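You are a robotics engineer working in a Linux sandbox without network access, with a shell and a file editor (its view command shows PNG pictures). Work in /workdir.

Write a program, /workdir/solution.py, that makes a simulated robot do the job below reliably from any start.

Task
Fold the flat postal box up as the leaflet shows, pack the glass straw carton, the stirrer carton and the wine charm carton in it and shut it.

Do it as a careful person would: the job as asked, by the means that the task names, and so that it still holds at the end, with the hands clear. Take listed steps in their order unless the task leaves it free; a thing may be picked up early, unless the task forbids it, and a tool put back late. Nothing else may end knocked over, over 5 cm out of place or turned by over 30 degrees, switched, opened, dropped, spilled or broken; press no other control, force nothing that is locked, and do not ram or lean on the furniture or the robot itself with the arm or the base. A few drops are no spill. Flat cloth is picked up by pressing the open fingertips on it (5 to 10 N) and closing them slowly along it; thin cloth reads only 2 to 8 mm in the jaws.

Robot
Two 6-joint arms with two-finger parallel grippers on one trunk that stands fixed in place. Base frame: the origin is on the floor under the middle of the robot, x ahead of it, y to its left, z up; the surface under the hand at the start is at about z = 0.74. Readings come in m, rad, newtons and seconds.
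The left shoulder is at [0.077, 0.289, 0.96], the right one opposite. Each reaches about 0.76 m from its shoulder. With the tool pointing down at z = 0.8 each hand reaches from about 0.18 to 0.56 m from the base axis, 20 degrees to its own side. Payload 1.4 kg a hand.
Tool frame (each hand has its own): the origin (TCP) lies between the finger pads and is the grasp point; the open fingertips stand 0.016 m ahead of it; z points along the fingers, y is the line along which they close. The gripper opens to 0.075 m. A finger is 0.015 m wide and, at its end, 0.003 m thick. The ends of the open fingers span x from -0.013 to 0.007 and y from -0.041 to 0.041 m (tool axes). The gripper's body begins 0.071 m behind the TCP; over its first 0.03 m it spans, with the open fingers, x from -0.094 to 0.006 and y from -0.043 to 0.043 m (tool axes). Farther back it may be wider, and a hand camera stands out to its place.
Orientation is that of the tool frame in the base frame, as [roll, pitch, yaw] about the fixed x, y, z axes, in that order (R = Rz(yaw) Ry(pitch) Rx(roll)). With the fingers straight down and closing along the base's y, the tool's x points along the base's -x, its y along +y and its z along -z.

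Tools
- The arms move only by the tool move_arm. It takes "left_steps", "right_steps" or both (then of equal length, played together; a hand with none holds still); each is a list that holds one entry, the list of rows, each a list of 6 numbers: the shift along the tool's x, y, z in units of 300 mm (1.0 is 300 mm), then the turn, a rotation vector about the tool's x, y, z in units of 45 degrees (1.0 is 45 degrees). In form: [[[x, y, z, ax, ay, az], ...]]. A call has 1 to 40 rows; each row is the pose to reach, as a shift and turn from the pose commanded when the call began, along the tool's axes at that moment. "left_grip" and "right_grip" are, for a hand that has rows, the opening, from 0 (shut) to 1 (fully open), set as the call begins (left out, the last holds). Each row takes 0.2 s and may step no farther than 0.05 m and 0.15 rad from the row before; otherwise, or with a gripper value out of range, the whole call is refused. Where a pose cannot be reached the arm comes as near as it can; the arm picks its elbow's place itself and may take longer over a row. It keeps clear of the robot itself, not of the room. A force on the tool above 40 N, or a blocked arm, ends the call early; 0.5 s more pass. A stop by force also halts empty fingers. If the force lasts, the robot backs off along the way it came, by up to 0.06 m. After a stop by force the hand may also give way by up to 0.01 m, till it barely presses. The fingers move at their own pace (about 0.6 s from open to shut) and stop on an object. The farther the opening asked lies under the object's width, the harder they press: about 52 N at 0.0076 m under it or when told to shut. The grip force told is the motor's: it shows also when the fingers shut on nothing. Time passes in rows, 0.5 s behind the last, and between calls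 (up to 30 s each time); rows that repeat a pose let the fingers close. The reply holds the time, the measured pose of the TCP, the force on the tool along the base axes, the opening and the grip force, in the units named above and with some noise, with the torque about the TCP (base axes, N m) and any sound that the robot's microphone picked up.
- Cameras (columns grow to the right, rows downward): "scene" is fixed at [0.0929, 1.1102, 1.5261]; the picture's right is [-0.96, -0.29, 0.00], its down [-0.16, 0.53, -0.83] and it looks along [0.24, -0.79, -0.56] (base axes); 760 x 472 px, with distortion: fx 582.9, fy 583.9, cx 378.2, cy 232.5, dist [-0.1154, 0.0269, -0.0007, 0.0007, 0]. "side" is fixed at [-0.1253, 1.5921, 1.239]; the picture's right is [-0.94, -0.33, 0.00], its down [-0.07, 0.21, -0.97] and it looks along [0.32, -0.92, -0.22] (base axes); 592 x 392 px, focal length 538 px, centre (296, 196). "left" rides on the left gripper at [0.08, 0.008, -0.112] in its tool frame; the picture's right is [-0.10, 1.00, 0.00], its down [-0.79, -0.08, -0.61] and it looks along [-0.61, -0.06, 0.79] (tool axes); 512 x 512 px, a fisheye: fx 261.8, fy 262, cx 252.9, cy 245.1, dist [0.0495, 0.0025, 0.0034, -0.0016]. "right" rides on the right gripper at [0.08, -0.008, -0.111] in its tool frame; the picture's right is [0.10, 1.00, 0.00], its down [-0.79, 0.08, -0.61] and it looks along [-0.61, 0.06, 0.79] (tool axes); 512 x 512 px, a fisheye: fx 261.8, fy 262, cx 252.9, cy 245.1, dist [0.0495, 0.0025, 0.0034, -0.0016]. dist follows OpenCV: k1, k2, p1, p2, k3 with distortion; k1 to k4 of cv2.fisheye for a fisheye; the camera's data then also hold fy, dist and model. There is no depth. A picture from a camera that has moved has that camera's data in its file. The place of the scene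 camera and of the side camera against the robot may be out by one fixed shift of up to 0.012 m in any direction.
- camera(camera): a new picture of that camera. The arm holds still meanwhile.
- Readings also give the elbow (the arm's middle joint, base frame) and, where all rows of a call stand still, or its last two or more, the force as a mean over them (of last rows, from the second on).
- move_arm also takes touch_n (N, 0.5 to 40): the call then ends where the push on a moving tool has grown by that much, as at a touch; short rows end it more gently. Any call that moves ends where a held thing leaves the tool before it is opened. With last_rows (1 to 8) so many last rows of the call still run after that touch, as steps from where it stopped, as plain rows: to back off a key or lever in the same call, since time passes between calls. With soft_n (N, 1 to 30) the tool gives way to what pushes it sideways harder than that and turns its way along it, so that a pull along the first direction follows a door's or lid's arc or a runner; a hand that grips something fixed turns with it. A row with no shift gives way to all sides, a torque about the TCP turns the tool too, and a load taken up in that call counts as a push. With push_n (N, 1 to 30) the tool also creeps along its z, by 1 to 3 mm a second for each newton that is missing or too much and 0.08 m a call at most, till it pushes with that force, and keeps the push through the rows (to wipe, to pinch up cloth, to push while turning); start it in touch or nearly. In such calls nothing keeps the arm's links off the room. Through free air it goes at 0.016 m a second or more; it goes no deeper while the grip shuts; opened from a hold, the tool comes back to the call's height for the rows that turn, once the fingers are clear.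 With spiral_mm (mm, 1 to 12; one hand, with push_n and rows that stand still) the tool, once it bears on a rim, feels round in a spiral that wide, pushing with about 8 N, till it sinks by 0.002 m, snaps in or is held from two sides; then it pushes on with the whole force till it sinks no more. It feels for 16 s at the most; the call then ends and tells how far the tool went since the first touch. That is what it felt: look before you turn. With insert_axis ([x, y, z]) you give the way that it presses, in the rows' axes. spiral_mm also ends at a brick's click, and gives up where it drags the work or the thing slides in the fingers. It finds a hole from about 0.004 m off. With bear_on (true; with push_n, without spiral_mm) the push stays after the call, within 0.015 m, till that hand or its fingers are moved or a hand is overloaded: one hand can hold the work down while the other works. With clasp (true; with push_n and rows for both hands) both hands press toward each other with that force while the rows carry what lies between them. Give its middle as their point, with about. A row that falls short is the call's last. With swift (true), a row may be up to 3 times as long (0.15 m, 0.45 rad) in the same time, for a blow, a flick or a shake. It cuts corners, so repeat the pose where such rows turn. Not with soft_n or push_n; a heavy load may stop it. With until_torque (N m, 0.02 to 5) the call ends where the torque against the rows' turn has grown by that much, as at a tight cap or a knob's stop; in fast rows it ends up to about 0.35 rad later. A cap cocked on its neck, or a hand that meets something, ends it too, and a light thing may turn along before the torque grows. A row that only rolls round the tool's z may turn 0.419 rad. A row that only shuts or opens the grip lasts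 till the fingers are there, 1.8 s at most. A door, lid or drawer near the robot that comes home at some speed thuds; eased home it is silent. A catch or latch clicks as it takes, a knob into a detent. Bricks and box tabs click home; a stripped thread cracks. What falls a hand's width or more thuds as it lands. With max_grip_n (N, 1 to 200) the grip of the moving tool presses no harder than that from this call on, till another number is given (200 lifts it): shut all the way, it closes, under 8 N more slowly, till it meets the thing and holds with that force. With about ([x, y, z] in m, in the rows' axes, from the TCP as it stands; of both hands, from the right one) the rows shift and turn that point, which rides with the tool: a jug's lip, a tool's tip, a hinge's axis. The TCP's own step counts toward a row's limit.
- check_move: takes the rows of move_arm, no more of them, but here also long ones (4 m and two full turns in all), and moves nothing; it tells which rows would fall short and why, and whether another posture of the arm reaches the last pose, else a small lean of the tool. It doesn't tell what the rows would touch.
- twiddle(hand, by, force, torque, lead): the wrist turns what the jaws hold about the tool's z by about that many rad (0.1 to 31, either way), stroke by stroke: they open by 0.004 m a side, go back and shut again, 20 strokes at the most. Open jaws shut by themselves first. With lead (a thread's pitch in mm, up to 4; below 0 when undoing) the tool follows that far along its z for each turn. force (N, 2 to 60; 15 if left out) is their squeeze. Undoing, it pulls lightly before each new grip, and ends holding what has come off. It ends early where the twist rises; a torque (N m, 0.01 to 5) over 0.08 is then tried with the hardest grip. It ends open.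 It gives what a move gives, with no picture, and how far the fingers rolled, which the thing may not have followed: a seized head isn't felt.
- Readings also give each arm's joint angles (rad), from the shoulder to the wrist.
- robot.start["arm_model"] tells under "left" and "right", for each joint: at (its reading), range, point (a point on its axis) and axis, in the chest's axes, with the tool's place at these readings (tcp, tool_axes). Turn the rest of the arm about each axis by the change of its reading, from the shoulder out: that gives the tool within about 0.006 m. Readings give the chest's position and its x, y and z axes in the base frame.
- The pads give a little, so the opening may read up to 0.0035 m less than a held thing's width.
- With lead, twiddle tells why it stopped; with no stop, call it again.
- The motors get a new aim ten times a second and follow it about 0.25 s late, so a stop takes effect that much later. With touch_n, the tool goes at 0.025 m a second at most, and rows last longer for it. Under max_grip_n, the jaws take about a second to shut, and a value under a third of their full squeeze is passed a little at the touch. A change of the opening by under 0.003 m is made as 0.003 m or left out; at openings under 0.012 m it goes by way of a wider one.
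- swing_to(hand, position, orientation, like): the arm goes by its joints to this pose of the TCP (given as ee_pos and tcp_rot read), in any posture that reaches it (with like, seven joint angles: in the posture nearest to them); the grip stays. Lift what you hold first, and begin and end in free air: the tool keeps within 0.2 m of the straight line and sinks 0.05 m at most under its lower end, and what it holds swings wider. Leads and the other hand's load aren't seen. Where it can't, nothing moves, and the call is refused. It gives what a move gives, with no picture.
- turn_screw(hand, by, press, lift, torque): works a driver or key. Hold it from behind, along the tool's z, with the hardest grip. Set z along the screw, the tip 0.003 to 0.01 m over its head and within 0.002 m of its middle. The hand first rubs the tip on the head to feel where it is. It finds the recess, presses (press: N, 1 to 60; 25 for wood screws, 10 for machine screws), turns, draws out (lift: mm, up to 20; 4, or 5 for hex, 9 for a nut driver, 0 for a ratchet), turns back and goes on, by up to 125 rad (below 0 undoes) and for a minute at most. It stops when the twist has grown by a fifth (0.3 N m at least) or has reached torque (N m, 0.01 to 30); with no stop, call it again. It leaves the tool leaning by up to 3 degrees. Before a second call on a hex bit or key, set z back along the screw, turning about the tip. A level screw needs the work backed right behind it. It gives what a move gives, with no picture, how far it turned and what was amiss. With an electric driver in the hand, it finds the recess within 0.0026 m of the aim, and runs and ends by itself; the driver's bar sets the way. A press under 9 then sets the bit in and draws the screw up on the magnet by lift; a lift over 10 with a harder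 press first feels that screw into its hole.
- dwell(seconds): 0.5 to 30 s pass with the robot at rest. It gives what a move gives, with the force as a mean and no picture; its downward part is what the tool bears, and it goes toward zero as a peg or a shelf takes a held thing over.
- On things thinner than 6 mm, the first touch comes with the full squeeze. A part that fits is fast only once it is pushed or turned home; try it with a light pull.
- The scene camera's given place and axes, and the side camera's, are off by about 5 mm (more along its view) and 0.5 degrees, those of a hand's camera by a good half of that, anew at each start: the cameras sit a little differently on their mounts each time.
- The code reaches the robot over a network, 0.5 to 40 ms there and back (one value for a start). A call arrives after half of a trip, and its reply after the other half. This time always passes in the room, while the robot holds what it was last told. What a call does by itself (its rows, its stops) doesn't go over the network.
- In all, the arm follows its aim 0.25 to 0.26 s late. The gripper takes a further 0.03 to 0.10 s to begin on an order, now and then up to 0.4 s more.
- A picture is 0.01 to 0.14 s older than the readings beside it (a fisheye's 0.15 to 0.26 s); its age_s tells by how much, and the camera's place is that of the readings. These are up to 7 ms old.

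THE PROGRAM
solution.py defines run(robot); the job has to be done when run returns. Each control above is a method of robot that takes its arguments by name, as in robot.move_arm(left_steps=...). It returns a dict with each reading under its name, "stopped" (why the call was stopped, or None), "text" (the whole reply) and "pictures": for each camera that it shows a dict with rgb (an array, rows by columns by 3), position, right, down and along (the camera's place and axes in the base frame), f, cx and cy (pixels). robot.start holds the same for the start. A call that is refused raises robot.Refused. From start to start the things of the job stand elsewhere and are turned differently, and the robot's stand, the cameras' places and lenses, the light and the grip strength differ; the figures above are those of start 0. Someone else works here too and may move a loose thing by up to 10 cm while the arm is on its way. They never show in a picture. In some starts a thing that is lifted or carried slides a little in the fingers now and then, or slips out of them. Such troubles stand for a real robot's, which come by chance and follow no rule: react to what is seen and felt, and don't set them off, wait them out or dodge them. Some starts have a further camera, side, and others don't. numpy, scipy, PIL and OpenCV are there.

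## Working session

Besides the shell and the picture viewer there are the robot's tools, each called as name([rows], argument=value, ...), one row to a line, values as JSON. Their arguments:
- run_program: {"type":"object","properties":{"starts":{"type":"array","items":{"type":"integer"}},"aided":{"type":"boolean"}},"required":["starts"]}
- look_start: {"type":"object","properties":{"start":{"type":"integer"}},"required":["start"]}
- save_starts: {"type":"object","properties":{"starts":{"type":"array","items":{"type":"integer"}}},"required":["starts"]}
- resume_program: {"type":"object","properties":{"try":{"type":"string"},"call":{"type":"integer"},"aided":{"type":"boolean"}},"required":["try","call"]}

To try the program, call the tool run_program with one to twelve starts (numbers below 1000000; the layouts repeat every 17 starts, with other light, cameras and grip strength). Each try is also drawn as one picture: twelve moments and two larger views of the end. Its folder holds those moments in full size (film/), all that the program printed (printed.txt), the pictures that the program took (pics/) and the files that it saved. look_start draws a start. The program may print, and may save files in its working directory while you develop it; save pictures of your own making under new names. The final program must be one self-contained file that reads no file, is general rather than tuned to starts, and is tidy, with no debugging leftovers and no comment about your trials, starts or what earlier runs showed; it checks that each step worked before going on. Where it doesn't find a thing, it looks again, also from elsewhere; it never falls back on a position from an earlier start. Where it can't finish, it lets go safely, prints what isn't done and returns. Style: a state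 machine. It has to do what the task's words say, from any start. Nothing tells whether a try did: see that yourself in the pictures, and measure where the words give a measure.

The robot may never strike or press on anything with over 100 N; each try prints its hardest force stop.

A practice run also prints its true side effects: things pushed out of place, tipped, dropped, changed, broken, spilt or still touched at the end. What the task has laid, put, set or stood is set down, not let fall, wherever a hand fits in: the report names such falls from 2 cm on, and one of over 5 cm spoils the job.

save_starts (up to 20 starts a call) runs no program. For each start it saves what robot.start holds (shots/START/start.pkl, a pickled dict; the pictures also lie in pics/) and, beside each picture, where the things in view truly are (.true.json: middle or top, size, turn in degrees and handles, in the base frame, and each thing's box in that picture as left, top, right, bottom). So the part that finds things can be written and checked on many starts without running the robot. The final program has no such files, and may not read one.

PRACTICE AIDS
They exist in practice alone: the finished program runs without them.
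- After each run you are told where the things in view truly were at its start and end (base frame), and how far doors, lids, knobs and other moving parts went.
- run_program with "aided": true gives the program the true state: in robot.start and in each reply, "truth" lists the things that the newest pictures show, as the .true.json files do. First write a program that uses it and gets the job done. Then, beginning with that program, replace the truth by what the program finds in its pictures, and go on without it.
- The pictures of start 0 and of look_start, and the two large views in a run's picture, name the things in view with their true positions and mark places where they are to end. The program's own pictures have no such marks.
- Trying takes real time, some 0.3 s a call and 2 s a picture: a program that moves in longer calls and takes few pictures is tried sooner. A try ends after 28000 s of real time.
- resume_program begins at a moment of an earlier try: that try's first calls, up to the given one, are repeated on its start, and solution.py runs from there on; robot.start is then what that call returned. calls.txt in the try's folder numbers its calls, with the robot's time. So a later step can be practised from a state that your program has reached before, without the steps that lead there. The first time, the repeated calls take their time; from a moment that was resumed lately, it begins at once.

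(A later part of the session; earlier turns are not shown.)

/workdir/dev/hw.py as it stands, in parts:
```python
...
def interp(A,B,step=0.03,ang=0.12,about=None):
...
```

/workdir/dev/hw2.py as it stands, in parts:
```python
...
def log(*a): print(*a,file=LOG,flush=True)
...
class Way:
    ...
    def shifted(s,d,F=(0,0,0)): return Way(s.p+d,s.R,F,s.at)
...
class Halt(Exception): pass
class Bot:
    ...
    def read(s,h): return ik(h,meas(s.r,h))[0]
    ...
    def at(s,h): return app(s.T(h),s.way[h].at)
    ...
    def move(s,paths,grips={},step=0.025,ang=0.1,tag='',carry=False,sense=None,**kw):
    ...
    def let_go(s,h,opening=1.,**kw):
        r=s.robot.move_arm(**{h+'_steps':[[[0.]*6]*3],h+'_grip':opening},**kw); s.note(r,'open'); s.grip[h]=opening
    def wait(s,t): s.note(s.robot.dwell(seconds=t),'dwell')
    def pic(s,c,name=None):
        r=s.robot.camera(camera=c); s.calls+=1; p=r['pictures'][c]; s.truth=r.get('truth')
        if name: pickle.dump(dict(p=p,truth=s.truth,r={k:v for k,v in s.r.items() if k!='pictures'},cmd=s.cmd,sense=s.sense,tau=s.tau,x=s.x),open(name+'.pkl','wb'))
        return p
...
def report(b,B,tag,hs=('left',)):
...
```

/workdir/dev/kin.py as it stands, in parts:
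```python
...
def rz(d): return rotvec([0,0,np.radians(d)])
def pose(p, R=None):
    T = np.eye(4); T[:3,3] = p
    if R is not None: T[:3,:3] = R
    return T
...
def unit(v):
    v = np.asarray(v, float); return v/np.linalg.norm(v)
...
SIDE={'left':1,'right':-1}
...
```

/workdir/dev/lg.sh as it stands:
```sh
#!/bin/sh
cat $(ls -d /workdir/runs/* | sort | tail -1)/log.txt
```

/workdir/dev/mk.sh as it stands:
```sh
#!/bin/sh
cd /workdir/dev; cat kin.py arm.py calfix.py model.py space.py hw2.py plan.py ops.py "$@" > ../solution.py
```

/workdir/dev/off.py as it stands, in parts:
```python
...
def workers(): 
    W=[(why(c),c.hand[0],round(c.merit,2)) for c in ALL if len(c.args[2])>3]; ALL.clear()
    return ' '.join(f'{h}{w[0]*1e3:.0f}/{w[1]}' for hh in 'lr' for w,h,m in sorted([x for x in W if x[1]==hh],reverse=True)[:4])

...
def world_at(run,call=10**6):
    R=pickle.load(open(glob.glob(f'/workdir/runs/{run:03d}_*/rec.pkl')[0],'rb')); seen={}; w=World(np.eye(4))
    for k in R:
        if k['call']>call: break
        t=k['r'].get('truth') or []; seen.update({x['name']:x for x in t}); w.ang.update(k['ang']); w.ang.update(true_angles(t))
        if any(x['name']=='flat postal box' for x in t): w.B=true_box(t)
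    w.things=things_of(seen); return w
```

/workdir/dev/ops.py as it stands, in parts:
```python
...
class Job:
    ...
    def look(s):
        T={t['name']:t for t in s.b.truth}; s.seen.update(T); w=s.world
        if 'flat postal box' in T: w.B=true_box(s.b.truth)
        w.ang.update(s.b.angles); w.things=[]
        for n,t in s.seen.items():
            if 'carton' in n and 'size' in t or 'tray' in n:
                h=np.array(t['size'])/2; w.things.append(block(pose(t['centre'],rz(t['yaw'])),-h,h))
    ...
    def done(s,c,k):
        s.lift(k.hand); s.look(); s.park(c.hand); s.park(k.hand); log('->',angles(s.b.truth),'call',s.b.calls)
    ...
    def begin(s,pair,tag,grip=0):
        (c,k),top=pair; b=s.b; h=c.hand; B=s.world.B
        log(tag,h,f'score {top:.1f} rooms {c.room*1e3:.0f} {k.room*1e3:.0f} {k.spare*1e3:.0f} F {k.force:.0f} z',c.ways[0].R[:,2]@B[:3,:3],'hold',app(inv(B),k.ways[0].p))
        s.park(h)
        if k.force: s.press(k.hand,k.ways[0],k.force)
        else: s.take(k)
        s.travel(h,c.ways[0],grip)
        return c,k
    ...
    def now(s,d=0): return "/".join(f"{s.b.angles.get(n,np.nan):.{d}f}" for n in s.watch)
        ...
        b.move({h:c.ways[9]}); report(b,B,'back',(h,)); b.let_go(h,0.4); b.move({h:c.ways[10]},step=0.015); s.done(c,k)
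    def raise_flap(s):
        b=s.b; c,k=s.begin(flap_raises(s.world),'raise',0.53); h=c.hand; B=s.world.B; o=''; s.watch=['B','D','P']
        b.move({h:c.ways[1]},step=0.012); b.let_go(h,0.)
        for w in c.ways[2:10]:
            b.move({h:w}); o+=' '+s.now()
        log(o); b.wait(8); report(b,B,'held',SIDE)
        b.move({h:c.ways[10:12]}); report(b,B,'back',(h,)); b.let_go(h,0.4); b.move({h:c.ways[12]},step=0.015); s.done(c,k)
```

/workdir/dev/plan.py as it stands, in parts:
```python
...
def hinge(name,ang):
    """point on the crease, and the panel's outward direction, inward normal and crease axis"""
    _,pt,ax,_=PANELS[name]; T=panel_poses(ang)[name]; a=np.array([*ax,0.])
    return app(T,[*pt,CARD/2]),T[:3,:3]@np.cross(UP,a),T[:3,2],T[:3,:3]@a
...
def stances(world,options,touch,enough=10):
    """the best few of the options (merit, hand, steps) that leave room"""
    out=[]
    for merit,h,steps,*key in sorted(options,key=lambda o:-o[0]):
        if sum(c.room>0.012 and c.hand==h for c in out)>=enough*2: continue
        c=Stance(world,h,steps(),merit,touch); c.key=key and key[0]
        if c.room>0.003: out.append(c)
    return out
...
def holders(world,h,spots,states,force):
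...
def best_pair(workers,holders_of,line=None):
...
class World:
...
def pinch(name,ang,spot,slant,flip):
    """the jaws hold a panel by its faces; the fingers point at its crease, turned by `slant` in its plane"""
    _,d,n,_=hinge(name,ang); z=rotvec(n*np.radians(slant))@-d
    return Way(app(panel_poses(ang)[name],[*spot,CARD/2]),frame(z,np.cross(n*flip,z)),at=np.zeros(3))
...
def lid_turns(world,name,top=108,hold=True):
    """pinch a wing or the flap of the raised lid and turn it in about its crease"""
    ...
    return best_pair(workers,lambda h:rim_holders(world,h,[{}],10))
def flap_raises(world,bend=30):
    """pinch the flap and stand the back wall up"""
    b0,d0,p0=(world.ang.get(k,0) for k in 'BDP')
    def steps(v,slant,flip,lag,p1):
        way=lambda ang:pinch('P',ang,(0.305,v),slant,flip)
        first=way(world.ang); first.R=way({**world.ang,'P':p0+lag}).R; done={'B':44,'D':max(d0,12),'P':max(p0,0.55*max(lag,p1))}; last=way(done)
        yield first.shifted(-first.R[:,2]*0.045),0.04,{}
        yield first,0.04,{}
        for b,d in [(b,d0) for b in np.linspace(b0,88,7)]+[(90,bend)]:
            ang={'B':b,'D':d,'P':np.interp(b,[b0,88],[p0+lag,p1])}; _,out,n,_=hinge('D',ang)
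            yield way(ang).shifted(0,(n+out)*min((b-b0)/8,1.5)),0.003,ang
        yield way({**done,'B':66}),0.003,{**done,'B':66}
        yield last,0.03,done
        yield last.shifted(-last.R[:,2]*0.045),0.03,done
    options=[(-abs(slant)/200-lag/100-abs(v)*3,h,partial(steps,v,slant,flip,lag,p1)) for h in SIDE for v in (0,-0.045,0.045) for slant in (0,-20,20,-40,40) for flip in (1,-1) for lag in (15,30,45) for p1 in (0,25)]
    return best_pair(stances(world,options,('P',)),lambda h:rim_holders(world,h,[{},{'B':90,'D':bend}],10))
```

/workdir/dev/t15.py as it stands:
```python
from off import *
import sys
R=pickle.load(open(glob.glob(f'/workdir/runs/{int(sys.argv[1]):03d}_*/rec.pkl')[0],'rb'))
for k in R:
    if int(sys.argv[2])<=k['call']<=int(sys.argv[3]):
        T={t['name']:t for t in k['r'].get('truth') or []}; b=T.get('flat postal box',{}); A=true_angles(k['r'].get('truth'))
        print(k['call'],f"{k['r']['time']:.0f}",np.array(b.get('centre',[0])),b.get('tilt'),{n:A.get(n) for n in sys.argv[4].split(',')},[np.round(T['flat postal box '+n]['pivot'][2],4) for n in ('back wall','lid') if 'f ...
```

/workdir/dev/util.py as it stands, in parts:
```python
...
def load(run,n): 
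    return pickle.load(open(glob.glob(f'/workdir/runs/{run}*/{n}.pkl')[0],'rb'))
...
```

```bash
cd /workdir/dev; python3 t15.py 67 409 448 B,D,lb,rb,L,R | cut -c1-220; cat show.py; ls ../runs/067_start0/film
```

```text
409 795 [0.407 0.191 0.742] 0 {'B': -0.0, 'D': 11.3, 'lb': 92.7, 'rb': 96.1, 'L': 90.0, 'R': 89.9} [np.float64(0.742), np.float64(0.741)] [0.8, 0.2, -1.3]
410 796 [0.407 0.191 0.742] 0 {'B': -0.0, 'D': 11.3, 'lb': 92.7, 'rb': 96.1, 'L': 90.0, 'R': 89.9} [np.float64(0.742), np.float64(0.741)] [1.4, 0.1, -2.4]
411 800 [0.407 0.191 0.742] 0 {'B': -0.0, 'D': 11.3, 'lb': 92.7, 'rb': 96.1, 'L': 90.0, 'R': 89.9} [np.float64(0.742), np.float64(0.741)] [1.0, -0.8, -2.3]
412 803 [0.407 0.191 0.742] 0 {'B': -0.0, 'D': 11.3, 'lb': 92.7, 'rb': 96.1, 'L': 90.0, 'R': 89.9} [np.float64(0.742), np.float64(0.741)] [-0.5, -0.6, -2.2]
413 804 [0.407 0.191 0.742] 0 {'B': -0.0, 'D': 11.3, 'lb': 92.7, 'rb': 96.1, 'L': 90.0, 'R': 89.9} [np.float64(0.742), np.float64(0.741)] [-1.0, -0.6, -1.8]
414 808 [0.407 0.191 0.741] 0 {'B': None, 'D': 11.3, 'lb': 92.7, 'rb': 96.1, 'L': 90.0, 'R': 89.9} [np.float64(0.741)] [0.9, 1.4, -0.5]
415 811 [0.407 0.191 0.741] 0 {'B': None, 'D': 11.3, 'lb': 92.7, 'rb': 96.1, 'L': 90.0, 'R': 89.9} [np.float64(0.741)] [5.0, 5.8, -3.0]
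416 811 [0.407 0.191 0.741] 0 {'B': None, 'D': 11.4, 'lb': 92.7, 'rb': 96.1, 'L': 90.0, 'R': 89.9} [np.float64(0.741)] [5.1, 6.4, -1.9]
417 812 [0.407 0.191 0.741] 0 {'B': None, 'D': 16.6, 'lb': 92.7, 'rb': 96.1, 'L': 90.0, 'R': 89.9} [np.float64(0.741)] [6.0, 6.6, -2.1]
418 813 [0.407 0.191 0.741] 0 {'B': None, 'D': 19.6, 'lb': 92.7, 'rb': 96.1, 'L': 90.0, 'R': 89.9} [np.float64(0.743)] [5.4, 6.0, -2.8]
419 814 [0.407 0.191 0.741] 0 {'B': None, 'D': 22.6, 'lb': 92.7, 'rb': 96.1, 'L': 90.0, 'R': 89.9} [np.float64(0.744)] [-1.6, -0.6, -1.1]
420 814 [0.407 0.191 0.741] 0 {'B': None, 'D': 25.7, 'lb': 92.7, 'rb': 96.1, 'L': 90.0, 'R': 89.9} [np.float64(0.746)] [4.6, 5.3, -1.0]
421 815 [0.407 0.191 0.741] 0 {'B': None, 'D': 28.2, 'lb': 92.7, 'rb': 96.1, 'L': 90.0, 'R': 89.9} [np.float64(0.748)] [4.4, 6.1, -1.7]
422 816 [0.407 0.191 0.742] 0 {'B': None, 'D': 31.1, 'lb': 92.7, 'rb': 96.1, 'L': 90.0, 'R': 89.9} [np.float64(0.749)] [5.0, 5.2, -1.1]
423 816 [0.407 0.191 0.742] 0 {'B': None, 'D': 33.4, 'lb': 92.7, 'rb': 96.1, 'L': 90.0, 'R': 89.9} [np.float64(0.751)] [5.4, 6.2, -0.9]
424 817 [0.407 0.191 0.742] 0 {'B': None, 'D': 35.2, 'lb': 92.7, 'rb': 96.1, 'L': 90.0, 'R': 89.9} [np.float64(0.754)] [5.4, 5.7, -1.4]
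425 818 [0.407 0.191 0.742] 0 {'B': None, 'D': 38.0, 'lb': 92.7, 'rb': 96.1, 'L': 90.0, 'R': 89.9} [np.float64(0.755)] [9.9, 8.4, 0.4]
426 819 [0.407 0.191 0.743] 1 {'B': None, 'D': 40.9, 'lb': 92.7, 'rb': 96.1, 'L': 90.0, 'R': 89.9} [np.float64(0.758)] [-3.9, -3.2, -1.2]
427 820 [0.407 0.191 0.744] 2 {'B': None, 'D': 43.8, 'lb': 92.7, 'rb': 96.1, 'L': 90.0, 'R': 89.9} [np.float64(0.761)] [7.5, 6.4, -0.7]
428 820 [0.407 0.191 0.744] 2 {'B': None, 'D': 48.1, 'lb': 92.7, 'rb': 96.1, 'L': 90.0, 'R': 89.9} [np.float64(0.763)] [6.1, 6.0, 0.4]
429 821 [0.407 0.191 0.745] 3 {'B': None, 'D': 51.1, 'lb': 92.7, 'rb': 96.1, 'L': 90.0, 'R': 89.9} [np.float64(0.765)] [7.3, 6.3, 0.5]
430 822 [0.407 0.191 0.746] 3 {'B': None, 'D': 54.2, 'lb': 92.7, 'rb': 96.1, 'L': 90.0, 'R': 89.9} [np.float64(0.768)] [0.5, 2.4, -0.6]
431 822 [0.407 0.191 0.746] 3 {'B': None, 'D': 59.6, 'lb': 92.7, 'rb': 96.1, 'L': 90.0, 'R': 89.9} [np.float64(0.768)] [3.5, 0.8, 0.7]
432 823 [0.407 0.191 0.746] 3 {'B': None, 'D': 64.7, 'lb': 92.7, 'rb': 96.1, 'L': 90.0, 'R': 89.9} [np.float64(0.768)] [5.0, 4.6, 1.0]
433 824 [0.407 0.191 0.746] 3 {'B': None, 'D': 70.0, 'lb': 92.7, 'rb': 96.1, 'L': 90.0, 'R': 89.9} [np.float64(0.768)] [6.4, 5.0, 0.0]
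434 825 [0.407 0.191 0.745] 2 {'B': None, 'D': 76.1, 'lb': 92.7, 'rb': 96.1, 'L': 90.0, 'R': 89.9} [np.float64(0.765)] [-0.5, 1.9, -0.7]
435 825 [0.407 0.191 0.741] 0 {'B': 0.0, 'D': 26.0, 'lb': 92.7, 'rb': 96.1, 'L': 90.0, 'R': 89.9} [np.float64(0.741), np.float64(0.742)] [4.4, 3.1, 0.9]
436 826 [0.407 0.191 0.741] 0 {'B': 0.0, 'D': 25.9, 'lb': 92.7, 'rb': 96.1, 'L': 90.0, 'R': 89.9} [np.float64(0.741), np.float64(0.742)] [5.9, 2.5, 0.7]
437 827 [0.407 0.191 0.741] 0 {'B': 0.0, 'D': 25.9, 'lb': 92.7, 'rb': 96.1, 'L': 90.0, 'R': 89.9} [np.float64(0.741), np.float64(0.742)] [5.6, 1.9, 1.3]
438 828 [0.407 0.191 0.741] 0 {'B': 0.0, 'D': 25.9, 'lb': 92.7, 'rb': 96.1, 'L': 90.0, 'R': 89.9} [np.float64(0.741), np.float64(0.742)] [5.4, 2.0, 0.3]
439 828 [0.407 0.191 0.741] 0 {'B': 0.0, 'D': 25.9, 'lb': 92.7, 'rb': 96.1, 'L': 90.0, 'R': 89.9} [np.float64(0.741), np.float64(0.742)] [5.9, 1.8, 2.7]
440 829 [0.407 0.191 0.741] 0 {'B': 0.0, 'D': 25.9, 'lb': 92.7, 'rb': 96.1, 'L': 90.0, 'R': 89.9} [np.float64(0.741), np.float64(0.742)] [5.8, 1.5, 2.5]
441 830 [0.407 0.191 0.741] 0 {'B': 0.0, 'D': 25.9, 'lb': 92.7, 'rb': 96.1, 'L': 90.0, 'R': 89.9} [np.float64(0.741), np.float64(0.742)] [-1.1, 1.1, -1.0]
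442 830 [0.407 0.191 0.741] 0 {'B': 0.0, 'D': 25.9, 'lb': 92.7, 'rb': 96.1, 'L': 90.0, 'R': 89.9} [np.float64(0.741), np.float64(0.742)] [3.1, 1.5, 2.4]
443 831 [0.407 0.191 0.741] 0 {'B': 0.0, 'D': 25.9, 'lb': 92.7, 'rb': 96.1, 'L': 90.0, 'R': 89.9} [np.float64(0.741), np.float64(0.742)] [-4.2, -0.7, -1.5]
444 840 [0.407 0.191 0.741] 0 {'B': 0.0, 'D': 25.9, 'lb': 92.7, 'rb': 96.1, 'L': 90.0, 'R': 89.9} [np.float64(0.741), np.float64(0.742)] [-1.4, 0.6, -0.1]
445 844 [0.407 0.191 0.741] 0 {'B': 0.0, 'D': 25.9, 'lb': 92.7, 'rb': 96.1, 'L': 90.0, 'R': 89.9} [np.float64(0.741), np.float64(0.742)] [-5.9, -6.4, -0.9]
446 846 [0.407 0.192 0.741] 0 {'B': None, 'D': 25.8, 'lb': 92.7, 'rb': 96.0, 'L': 90.0, 'R': 89.9} [np.float64(0.742)] [-5.1, -4.6, -2.2]
447 849 [0.407 0.192 0.741] 0 {'B': 0.3, 'D': 25.8, 'lb': 92.7, 'rb': 96.0, 'L': 90.0, 'R': 89.9} [np.float64(0.741), np.float64(0.742)] [5.6, 1.4, 1.1]
448 853 [0.407 0.192 0.741] 0 {'B': 0.3, 'D': 25.8, 'lb': 92.7, 'rb': 96.0, 'L': 90.0, 'R': None} [np.float64(0.741), np.float64(0.742)] [3.7, 1.8, 0.3]
import sys,glob,pickle,cv2,numpy as np
# show.py run name[:x0,y0,x1,y1] ... -> v/a.png
run=sorted(glob.glob('/workdir/runs/*'))[-1] if sys.argv[1]=='-' else glob.glob(f'/workdir/runs/{int(sys.argv[1]):03d}_*')[0]
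H=int(sys.argv[2]); cols=int(sys.argv[3]); ims=[]
for a in sys.argv[4:]:
    n,_,c=a.partition(':')
    if n.startswith('film'):
        im=cv2.imread(sorted(glob.glob(f'{run}/film/*'))[int(n[4:])])
    else: d=pickle.load(open(f'{run}/{n}.pkl','rb')); im=(d['p'] if 'p' in d else d if 'rgb' in d else list(d['pictures'].values())[0])['rgb'][...,::-1]
    if c: x0,y0,x1,y1=map(int,c.split(',')); im=im[y0:y1,x0:x1]
    im=cv2.resize(np.ascontiguousarray(im),(int(im.shape[1]*H/im.shape[0]),H),interpolation=cv2.INTER_CUBIC)
    cv2.putText(im,n,(4,16),0,0.55,(0,255,255),2); ims.append(im)
rows=[np.hstack(ims[i:i+cols]) for i in range(0,len(ims),cols)]; W=max(r.shape[1] for r in rows)
cv2.imwrite('/workdir/v/a.png',np.vstack([np.pad(r,((0,0),(0,W-r.shape[1]),(0,0))) for r in rows]))
00_737s.png
01_737s.png
02_776s.png
03_776s.png
04_776s.png
05_776s.png
06_817s.png
07_817s.png
08_817s.png
09_817s.png
10_853s.png
11_853s.png
```

```bash
cd /workdir/runs; for r in 055 056 057 058 059; do echo "== $r"; tail -12 ${r}_*/log.txt | cut -c1-420; done; ls ../start0/pics; ls ../v
```

```text
== 055
(sync left 0.8s)
(sync right 0.7s)
 4/1/nan/98/93/93(-2,1;0.0) 10/-0/nan/98/93/93(-4,2;0.0) 16/-2/nan/98/93/93(-4,4;0.6) 21/-1/nan/98/93/93(-3,2;1.2) 27/0/nan/98/93/93(-1,3;1.6) 33/0/nan/98/93/93(-2,2;1.8) 40/0/nan/98/93/93(-0,3;2.1) 47/1/nan/98/93/93(-1,2;2.1) 54/1/nan/98/93/93(-1,2;2.3) 62/1/nan/98/93/93(2,3;2.5) 72/-1/nan/98/93/93(4,2;2.1) 82/-2/nan/99/93/93(4,2;1.4) 89/-2/nan/98/93/93(1,3;0.8) 91/-0/nan/98/93/93(-0,3;0.6) True
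-> T=80 L=89 R=90 lb=93 rb=93 B=41 rw=99 P=102 call 589
shut left score 1.5 rooms 30 34 23 F 10 z [-0.265  -0.4589 -0.848 ] hold [-0.0725  0.      0.057 ]
 nan/-1/102/99/106(-18,21;0.0) False call 596
  t=1142 | l (238 51 121) e(27 -1 5) F(-5 -1 -3) g0 | box -1 0 1 -0 0 T=80 L=89 R=90 lb=93 rb=93 D=-1 lw=102 rw=99 P=106
 36/-1/102/99/105(5,7;0.0) 33/-1/102/99/105(3,9;0.0) 30/-2/102/99/105(3,10;-0.6) 28/-2/102/99/105(2,11;-1.2) 25/-2/102/99/105(2,10;-1.5) 23/-2/102/99/105(1,9;-1.8) 25/-2/102/99/104(1,6;-2.0) 26/-2/102/99/104(1,5;-2.3) True call 606
  t=1154 | l (-34 44 60) e(1 1 -1) F(0 0 2) g0 | box -260 -99 13 25 8 T=79 L=89 R=90 lb=92 rb=93 B=26 D=-2 lw=102 rw=99 P=104
pressed t=1155 | l (-32 75 33) e(4 35 -28) F(0 0 -1) g0 | box -261 -100 8 25 5 T=79 L=89 R=90 lb=92 rb=93 B=29 D=-2 lw=102 rw=99 P=103
free t=1169 | l (-36 40 120) e(1 -0 -1) F(-0 0 1) g0 | box -261 -100 8 25 5 T=79 L=89 R=90 lb=92 rb=93 B=29 D=-2 lw=102 rw=99 P=103
calls 612
== 056
{'F': 89.6, 'T': 79.7, 'rf': 90, 'I': 99.4, 'R': 89.7, 'lf': 89.6, 'B': 41.0, 'L': 89.2, 'rb': 93.2, 'lb': 92.7, 'D': 0.1, 'lw': 102.1, 'rw': 98.6, 'P': 102.4}
shut left score 1.6 rooms 16 33 24 F 10 z [-0.3346 -0.5795 -0.7431] hold [-0.0725 -0.06    0.057 ]
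(sync left 0.7s)
(sync right 0.7s)
 42/0/102/99/102(1,9;0.0) 47/0/102/99/102(3,9;0.0) 53/1/102/99/102(2,10;-0.4) 58/2/102/99/102(3,9;-0.7) 62/2/102/99/102(4,7;-1.1) 67/2/102/99/102(-0,6;-1.7) 71/3/102/99/102(-0,6;-1.7) 76/4/102/99/102(2,4;-1.6) 80/4/102/99/102(-0,4;-1.9) 85/5/102/99/102(0,2;-1.9) 89/6/102/99/102(-1,2;-2.0) 90/9/102/99/102(-2,2;-1.8) 91/14/102/99/102(-3,1;-1.5) 91/20/102/99/102(-2,1;-1.2) 91/27/102/99/102(-1,1;-0.9) 91/34/102/99/102(-1
  t=1156 | l (-24 40 132) e(1 0 -2) F(-1 -0 -1) g0 | box 0 1 2 -0 0 T=80 L=89 R=90 lb=93 rb=93 D=53 lw=102 rw=99 P=102
 90/54/102/99/102(6,4;0.0) 90/59/102/99/102(4,5;0.0) 90/64/102/99/102(2,5;-0.6) 90/68/102/99/102(2,5;-1.0) 90/72/102/99/102(0,3;-1.3) 90/76/102/99/102(-0,3;-1.3) 90/80/102/99/102(0,3;-1.3) 90/84/102/99/102(1,3;-1.4) 90/88/102/99/102(-1,2;-1.5) True call 627
  t=1165 | l (-54 42 62) e(0 1 0) F(-1 -2 -1) g0 | box -7 4 1 2 0 T=80 L=89 R=90 lb=93 B=90 D=88 lw=102 rw=99 P=102
pressed t=1166 | l (-52 46 52) e(2 6 -10) F(0 0 -9) g0 | box -6 5 1 2 0 T=80 L=90 R=90 lb=93 B=91 D=93 lw=102 rw=99 P=103
free t=1180 | l (-55 39 122) e(-1 -1 0) F(1 1 1) g0 | box -9 4 1 3 0 T=80 L=90 R=90 lb=89 B=85 D=68 lw=102 rw=99 P=103
calls 633
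== 057
slide left 1.0 25
HALT no free way for the right arm [(np.float64(0.011306388545592311), array([0.3781, 0.1473, 0.8046])), (np.float64(0.11354142140331491), array([ 0.3335, -0.2185,  0.972 ]))]
calls 589
== 058
slid t=1146 | l (-0 102 86) e(-0 -1 -2) F(-0 0 -0) g34 | box 2 -1 1 0 0 T=80 L=89 R=90 lb=93 rb=93 B=40 lw=102 P=102
call 599
set lw left score 1.2 rooms 18 21 21 F 10 z [-0.0039  0.1593 -0.9872] hold [0.    0.05  0.001]
T=80 L=89 R=90 lb=93 rb=93 B=41 D=-1 lw=76 P=102
-> T=80 L=89 R=90 lb=93 rb=93 B=41 D=-1 lw=82 P=102 call 610
set rw left score 1.3 rooms 19 21 46 F 10 z [-0.0055 -0.1146 -0.9934] hold [-0.03   0.05   0.001]
T=80 L=89 R=90 lb=93 rb=93 B=40 rw=76 P=102
-> T=80 L=89 R=90 lb=93 rb=93 B=40 rw=81 P=102 call 621
shut left score 2.0 rooms 19 31 30 F 10 z [-0.6691  0.     -0.7431] hold [-0.0725  0.06    0.057 ]
 40/0/83/81(-0,1;0.0) 45/0/83/81(2,2;0.0) 50/0/83/81(2,2;-0.3) 55/1/83/81(2,2;-0.6) 60/2/83/81(3,1;-1.0) 65/2/83/81(1,1;-1.5) 69/3/83/81(-2,1;-1.6) 74/3/83/81(-0,3;-1.3) 78/4/83/81(-1,3;-1.3) 82/5/83/81(-1,4;-1.1) 87/5/83/81(0,4;-0.9) 90/7/83/81(-0,4;-0.9) 90/12/83/81(0,5;-0.9) 91/16/83/81(-1,7;-1.0) 91/22/83/81(0,7;-0.4) 91/30/83/81(1,7;-0.5) 91/38/83/81(-1,7;-1.4) 91/40/84/81(-6,8;-0.6) 91/40/84/81(-6,26;1.9) False
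  t=1230 | l (-42 1 154) e(-12 -0 19) F(-2 -1 -6) g0 | box -5 -1 28 -1 21 T=79 L=89 lb=93 rb=94 B=91 D=40 lw=84 rw=81 P=102
calls 646
== 059
11 7 9 -0 ; 2 -28 6 | -0 -4 9 ; -3 28 -20 | 40/11/102/100 box 2 17 0 2
12 8 9 1 ; 3 -28 6 | -0 -5 10 ; -3 28 -20 | 40/11/102/100 box 2 17 0 2
12 9 10 -1 ; 2 -28 5 | -1 -5 10 ; -3 28 -20 | 40/11/102/100 box 2 17 0 2
12 9 11 1 ; 2 -28 6 | -1 -5 10 ; -3 28 -20 | 40/11/102/100 box 2 17 0 2
13 9 11 -2 ; 2 -28 6 | -1 -6 11 ; -3 28 -20 | 40/11/102/100 box 2 17 0 2
13 10 13 -1 ; 3 -28 7 | -1 -6 11 ; -3 28 -20 | 40/11/102/100 box 2 17 0 2
13 9 12 -1 ; 3 -28 8 | -1 -6 11 ; -3 28 -20 | 40/11/102/100 box 2 17 0 2
call 687
free t=1308 | box 1 17 1 1 0 T=80 L=89 R=90 lb=93 rb=93 B=40 D=11 lw=102 rw=100
free t=1316 | box 1 17 1 1 0 T=80 L=89 R=90 lb=93 rb=93 B=40 D=11 lw=102 rw=100
call 691
calls 691
000_left.json
000_left.png
000_right.json
000_right.png
000_scene.json
000_scene.png
000_side.json
000_side.png
a.png
all0.png
all1.png
b.png
box.png
leaf.png
left.png
ortho.png
```

View /workdir/v/leaf.png

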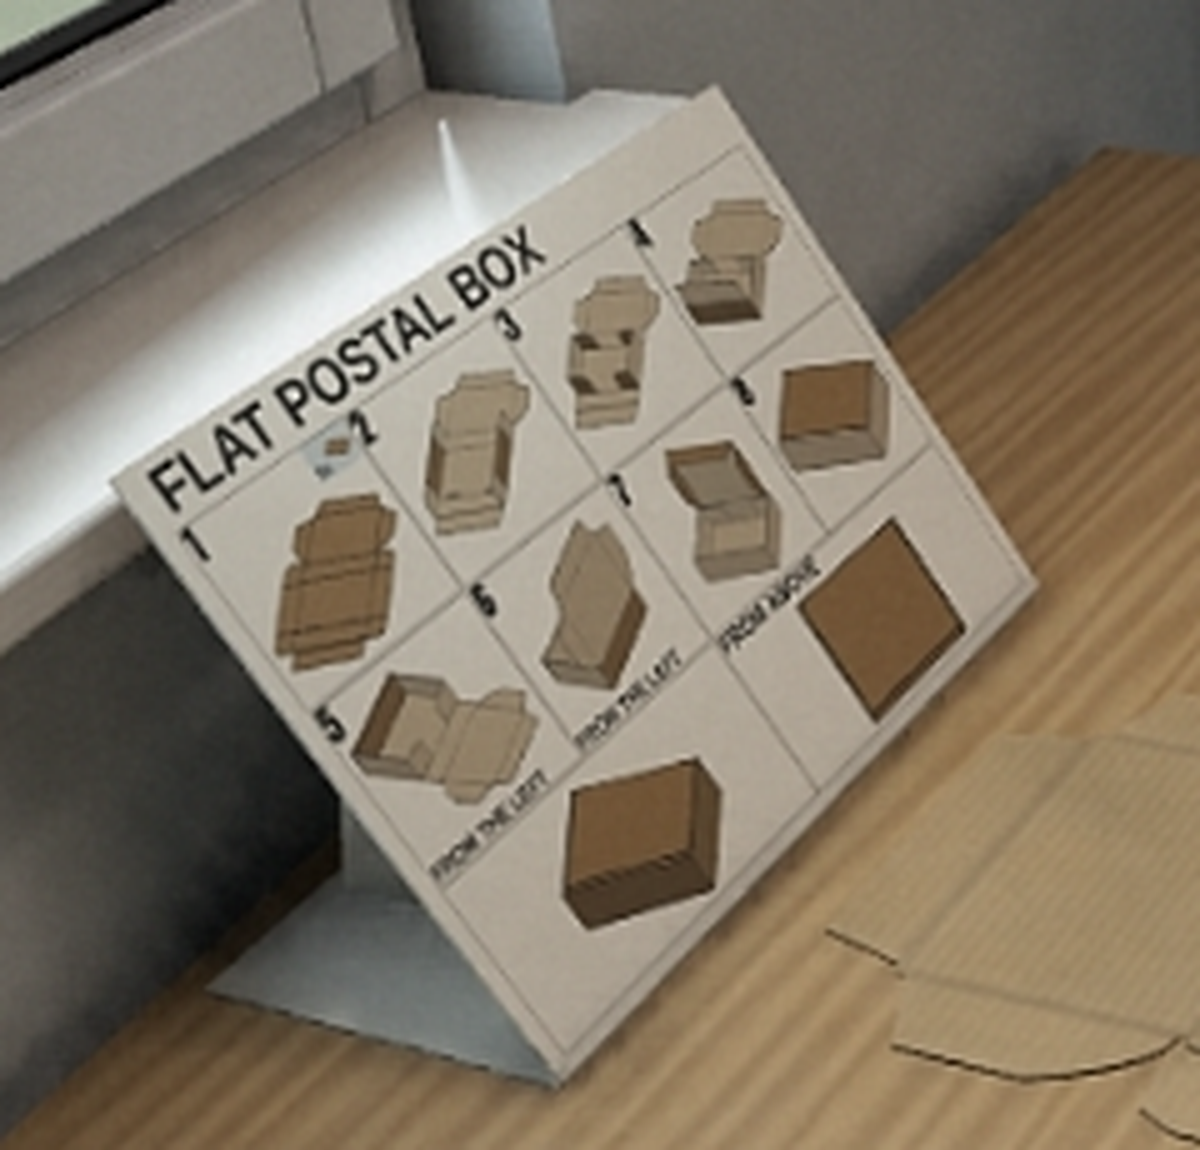

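```bash
cd /workdir; python3 -c "
import json,glob
f=sorted(glob.glob('shots/0/**/*.true.json',recursive=True)); print(f)
for t in json.load(open([x for x in f if 'scene' in x][0])) if isinstance(json.load(open(f[0])),list) else json.load(open([x for x in f if 'scene' in x][0])).values(): print(str(t)[:330])
" | head -40; cat runs/056_start0/calls.txt | tail -12 | cut -c1-200
```

```text
['shots/0/pics/000_left.true.json', 'shots/0/pics/000_right.true.json', 'shots/0/pics/000_scene.true.json', 'shots/0/pics/000_side.true.json']
0.0
[{'name': 'flat postal box', 'centre': [0.393, 0.166, 0.741], 'size': [0.203, 0.153, 0.003], 'yaw': -92.0, 'tilt': 0, 'foot_top_z': [0.74, 0.743], 'box': [321, 250, 419, 322]}, {'name': 'glass straw carton', 'centre': [0.25, -0.158, 0.753], 'size': [0.125, 0.04, 0.019], 'yaw': 71.0, 'tilt': 0, 'foot_top_z': [0.744, 0.763], 'box'
622 1161.3 s move_arm
623 1162.0 s move_arm
624 1162.7 s move_arm
625 1163.4 s move_arm
626 1164.2 s move_arm
627 1164.9 s move_arm
628 1166.4 s move_arm
629 1171.9 s dwell
630 1171.9 s camera
631 1174.3 s move_arm
632 1179.8 s dwell
633 1179.8 s camera
```

```bash
cd /workdir/dev; python3 - <<'E'
s=open('plan.py').read()
i=s.index('def flap_raises')
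s=s[:i]+'''def flap_raises(world,bend=15):
    """pinch the flap and stand the back wall up"""
    b0,d0,p0=(world.ang.get(k,0) for k in 'BDP'); crease=hinge('B',{})[0]
    def steps(v,slant,flip,steep,top):
        way=lambda ang:pinch('P',ang,(0.303,v),slant,flip)
        first=way(world.ang); first.R=way({**world.ang,'P':steep-b0-d0}).R; done={'B':top*0.5,'D':d0,'P':p0}; last=way(done)
        yield first.shifted(-first.R[:,2]*0.045),0.04,{}
        yield first,0.04,{}
        for b in np.linspace(b0,top,10):
            d=np.interp(b,[b0,b0+10,60,90],[d0,max(d0,22),max(d0,22),d0]); ang={'B':b,'D':d,'P':max(0,steep-b-d)}; w=way(ang); out=unit((w.p-crease)*[1,0,1])
            yield w.shifted(0,out*7+np.cross(out,[0,1,0])*min((b-b0)/8,1.3)),0.003,ang
        yield way({**done,'B':top*0.75}),0.003,{**done,'B':top*0.75}
        yield last,0.03,done
        yield last.shifted(-last.R[:,2]*0.045),0.03,done
    options=[(-abs(slant)/200-steep/100-abs(v)*6+(top-88)/30,h,partial(steps,v,slant,flip,steep,top)) for h in SIDE for v in (0,-0.045,0.045) for slant in (0,-20,20,-40,40) for flip in (1,-1) for steep in (35,50) for top in (88,75)]
    spots=[((u,v),-abs(v)*6) for u in (-0.03,0,0.03) for v in (-0.04,0,0.04)]
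    return best_pair(stances(world,options,('P',)),lambda h:holders(world,h,spots,[{},{'B':88,'D':15}],18))
'''
open('plan.py','w').write(s)
s=open('ops.py').read()
i=s.index('    def raise_flap')
s=s[:i]+'''    def raise_flap(s):
        b=s.b; c,k=s.begin(flap_raises(s.world),'raise',0.53); h=c.hand; B=s.world.B; o=''; s.watch=['B','D','P']
        b.move({h:c.ways[1]},step=0.012); b.let_go(h,0.)
        for w in c.ways[2:12]:
            b.move({h:w},step=0.012); o+=' '+s.now()+'(%.0f,%.0f)'%tuple(((b.at(h)-w.p)@B[:3,:3]*1e3)[::2])
        log(o); b.wait(8); report(b,B,'held',SIDE)
        b.move({h:c.ways[12:14]}); report(b,B,'back',(h,)); b.let_go(h,0.4); b.move({h:c.ways[14]},step=0.015); s.done(c,k)
'''
open('ops.py','w').write(s)
E
cat > t14.py <<'E'
from off import *
w=world_at(67,409); w.ang['rf']=90; print(w.ang)
p,top=flap_raises(w); print(top,p and (p[0].hand,p[0].room,p[1].room,p[1].spare,p[1].force,p[0].merit)); print(workers())
w.ang.update(B=44,D=11)
for n,top in (('lw',148),('rw',148),('P',115)):
  for P in [None,(0.36,0.16,15),(0.47,0.12,150)]:
    ww=w if P is None else World(pose([*P[:2],TABLE],rz(P[2])),w.ang,w.things)
    p,sc=lid_turns(ww,n,top); print(n,P,sc,p and (p[0].hand,p[0].room,p[1].room,p[1].spare,p[0].merit)); print('   ',workers())
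E
time python3 t14.py
```

```text
{'F': 89.6, 'T': 80.4, 'rf': 90, 'I': 98.8, 'R': 89.9, 'lf': 89.6, 'B': -0.0, 'L': 90.0, 'rb': 96.1, 'lb': 92.7, 'D': 11.3, 'lw': 0.0, 'rw': 0.3, 'P': 1.1}
0.2911758386351233 ('left', np.float64(0.018486128283626974), np.float64(0.015952306273579766), np.float64(0.018315769311183828), np.float64(14.483286996973078), -0.55)
l18/D2:b3 l18/D2:b3 l18/D2:b3 l18/D2:b3 r-427/ik0:Jreach r-427/ik0:Jreach r-430/ik0:Jreach r-430/ik0:Jreach
lw None -99 None
    l-8/P8:b34 l-8/P8:b34 l-12/ik8:J4 l-12/ik8:J4 r-100/ik8:Jreach r-100/ik8:Jreach r-104/ik6:J6 r-104/ik9:J6
lw (0.36, 0.16, 15) -99 None
    l0/P8:b28 l0/P8:b28 l-6/ik8:J4 l-6/ik8:J4 r-298/ik0:Jreach r-298/ik0:Jreach r-298/ik0:Jreach r-327/ik0:Jreach
lw (0.47, 0.12, 150) -0.4710190116175198 ('left', np.float64(0.008262589512807228), np.float64(0.03165975400957433), np.float64(0.007017030254842373), -0.8799999999999999)
    l8/D8:b2 l8/D8:b2 l1/P8:b36 l1/P8:b36 r-44/ik8:J4 r-44/ik8:J4 r-44/ik8:J4 r-44/ik8:J6
rw None -99 None
    l-79/ik0:Jreach l-79/ik0:Jreach l-79/ik0:Jreach l-87/ik0:Jreach r-285/ik0:Jreach r-285/ik0:Jreach r-285/ik0:Jreach r-313/ik0:Jreach
rw (0.36, 0.16, 15) -99 None
    l-137/ik0:Jreach l-137/ik0:Jreach l-137/ik0:Jreach l-147/ik0:Jreach r-70/ik8:Jreach r-70/ik8:Jreach r-70/ik8:Jreach r-102/ik9:J6
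rw (0.47, 0.12, 150) -99 None
    l1/P8:b34 l1/P8:b34 l1/P8:b34 l1/P8:b34 r-255/ik0:Jreach r-255/ik0:Jreach r-255/ik0:Jreach r-263/ik0:Jreach
P None 1.5252179519687208 ('left', np.float64(0.016504359039374417), np.float64(0.04226571398868417), np.float64(0.03068630092372202), -0.2)
    l17/D8:b3 l17/D8:b3 l17/D8:b3 l17/D8:b3 r-240/ik0:Jreach r-240/ik0:Jreach r-240/ik0:Jreach r-243/ik0:Jreach
P (0.36, 0.16, 15) 0.6620630998169285 ('left', np.float64(0.009241261996338568), np.float64(0.0273310287277804), np.float64(0.038533202715663045), -0.7)
    l9/ik0:J4 l9/ik0:J4 l5/P2:b32 l5/P8:b32 r-137/ik0:Jreach r-137/ik0:Jreach r-137/ik0:Jreach r-144/ik0:Jreach
P (0.47, 0.12, 150) -8.077075996911349 ('right', np.float64(0.016504359039374195), np.float64(0.00031319156327391795), np.float64(-0.07054587897760119), -0.2)
    l-15/ik8:J4 l-15/ik8:J4 l-15/ik8:J4 l-17/P8:b29 r17/D8:b3 r17/D8:b3 r17/D8:b3 r17/D8:b3
real	0m24.746s
user	0m24.794s
sys	0m0.072s
```

```bash
cd /workdir/dev; cat > e1.py <<'E'
START='0'; RESUME=(67,409); SHOW=('T','lb','rb','B','D','lw','rw','P')
def need(ok):
    if not ok: raise Halt('failed')
def experiment(b):
    j=Job(b); j.look(); w=j.world; w.ang['rf']=90
    j.raise_flap(); b.pic('scene','a')
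E
./mk.sh e1.py
```

```text
(no output)
```

resume_program(try="067_start0", call=409, aided=true)

```text
start 0: the program ran to its end; ended at 849 s after 26 calls; force stops 0; side effects: none; picture: runs/068_start0/film.png
truly, at the start (base frame, m): flat postal box middle [0.393, 0.166, 0.741], turned -92.0 degrees; glass straw carton middle [0.25, -0.158, 0.753], turned 71.0 degrees; flat postal box inside top [0.395, 0.166, 0.743], turned -92.0 degrees; stirrer carton middle [0.319, -0.185, 0.753], turned 68.0 degrees; wine charm carton middle [0.387, -0.213, 0.754], turned 65.0 degrees; white order tray middle [0.319, -0.185, 0.746], turned 68.0 degrees; flat postal box front wall middle [0.29, 0.169, 0.741], turned to -0.0 degrees (shut 90.0, open 0.0); flat postal box wall top middle [0.26, 0.17, 0.741], turned to -0.0 degrees (shut 90.0, open 0.0); flat postal box right front ear middle [0.287, 0.041, 0.741], turned to -0.0 degrees (shut 90.0, open 0.0); flat postal box inner wall middle [0.231, 0.171, 0.741], turned to 0.0 degrees (shut 90.0, open 0.0); flat postal box right side middle [0.39, 0.038, 0.741], turned to 0.0 degrees (shut 90.0, open 0.0); flat postal box left front ear middle [0.295, 0.297, 0.741], turned to -0.0 degrees (shut 90.0, open 0.0); flat postal box back wall middle [0.497, 0.162, 0.741], turned to -0.0 degrees (shut 90.0, open 0.0); flat postal box left side middle [0.397, 0.294, 0.741], turned to 0.0 degrees (shut 90.0, open 0.0); flat postal box right back ear middle [0.492, 0.035, 0.741], turned to 0.0 degrees (shut 90.0, open 0.0); flat postal box left back ear middle [0.5, 0.29, 0.741], turned to 0.0 degrees (shut 90.0, open 0.0)
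truly, at the end (base frame, m): flat postal box middle [0.409, 0.198, 0.741], turned -5.0 degrees; glass straw carton middle [0.25, -0.158, 0.753], turned 71.0 degrees; flat postal box inside top [0.409, 0.2, 0.743], turned -5.0 degrees; stirrer carton middle [0.319, -0.185, 0.753], turned 68.0 degrees; wine charm carton middle [0.387, -0.213, 0.754], turned 65.0 degrees; flat postal box lid flap middle [0.428, 0.401, 0.917], turned to 2.6 degrees (shut 90.0, open 0.0); flat postal box left lid wing middle [0.307, 0.365, 0.84], turned to 0.0 degrees (shut 90.0, open 0.0); flat postal box lid middle [0.423, 0.352, 0.837], turned to 16.7 degrees (shut 90.0, open 0.0); flat postal box left back ear middle [0.344, 0.277, 0.768], turned to 92.7 degrees (shut 90.0, open 0.0); white order tray middle [0.319, -0.185, 0.746], turned 68.0 degrees; flat postal box right lid wing middle [0.54, 0.343, 0.84], turned to 0.3 degrees (shut 90.0, open 0.0); flat postal box back wall middle [0.418, 0.295, 0.759], turned to 41.1 degrees (shut 90.0, open 0.0); flat postal box left side middle [0.308, 0.208, 0.768], turned to 90.0 degrees (shut 90.0, open 0.0); flat postal box right back ear middle [0.487, 0.261, 0.768], turned to 96.0 degrees (shut 90.0, open 0.0); flat postal box wall top middle [0.402, 0.125, 0.795], turned to 80.3 degrees (shut 90.0, open 0.0); flat postal box inner wall middle [0.402, 0.129, 0.77], turned to 98.8 degrees (shut 90.0, open 0.0)
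truly, parts that move: flat postal box front wall turns from 90 (shut) to 0 (open) degrees: -0 at the start, -0 to 90.5 on the way, 89.6 at the end; flat postal box wall top turns from 90 (shut) to 0 (open) degrees: -0 at the start, -0 to 80.4 on the way, 80.3 at the end; flat postal box right front ear turns from 90 (shut) to 0 (open) degrees: -0 at the start, -0 to -0 on the way, -0 at the end; flat postal box inner wall turns from 90 (shut) to 0 (open) degrees: 0 at the start, 0 to 98.8 on the way, 98.8 at the end; flat postal box right side turns from 90 (shut) to 0 (open) degrees: 0 at the start, 0 to 90 on the way, 89.9 at the end; flat postal box left front ear turns from 90 (shut) to 0 (open) degrees: -0 at the start, -0 to -0 on the way, -0 at the end; flat postal box back wall turns from 90 (shut) to 0 (open) degrees: -0 at the start, -0 to 86.7 on the way, 41.1 at the end; flat postal box left side turns from 90 (shut) to 0 (open) degrees: 0 at the start, 0 to 90.1 on the way, 90 at the end
```

```bash
cd /workdir/dev; ./lg.sh
```

```text
raise left score 0.3 rooms 18 16 18 F 14 z [-0.6275 -0.6428 -0.4394] hold [0.    0.04  0.001]
(sync left 0.7s)
(sync right 0.7s)
 0/12/22(1,0) 12/20/3(1,2) 19/22/1(3,-2) 29/23/0(1,-1) 41/20/0(2,0) 51/20/-0(1,-0) 62/19/-0(0,-0) 71/18/-1(0,-1) 79/16/-2(-1,-2) 86/16/-3(1,-2)
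held t=833 | l (49 -0 223) e(0 -0 -2) F(-3 1 8) g2 | r (8 39 8) e(8 -1 7) F(-0 -0 -15) g0 | box 7 -1 3 -1 1 T=80 lb=93 rb=96 B=87 D=15 P=-3
back t=836 | l (215 0 180) e(2 0 -1) F(-1 1 1) g2 | box 7 -1 1 0 0 T=80 lb=93 rb=96 B=41 D=17
-> T=80 lb=93 rb=96 B=41 D=17 P=3 call 434
calls 435
```

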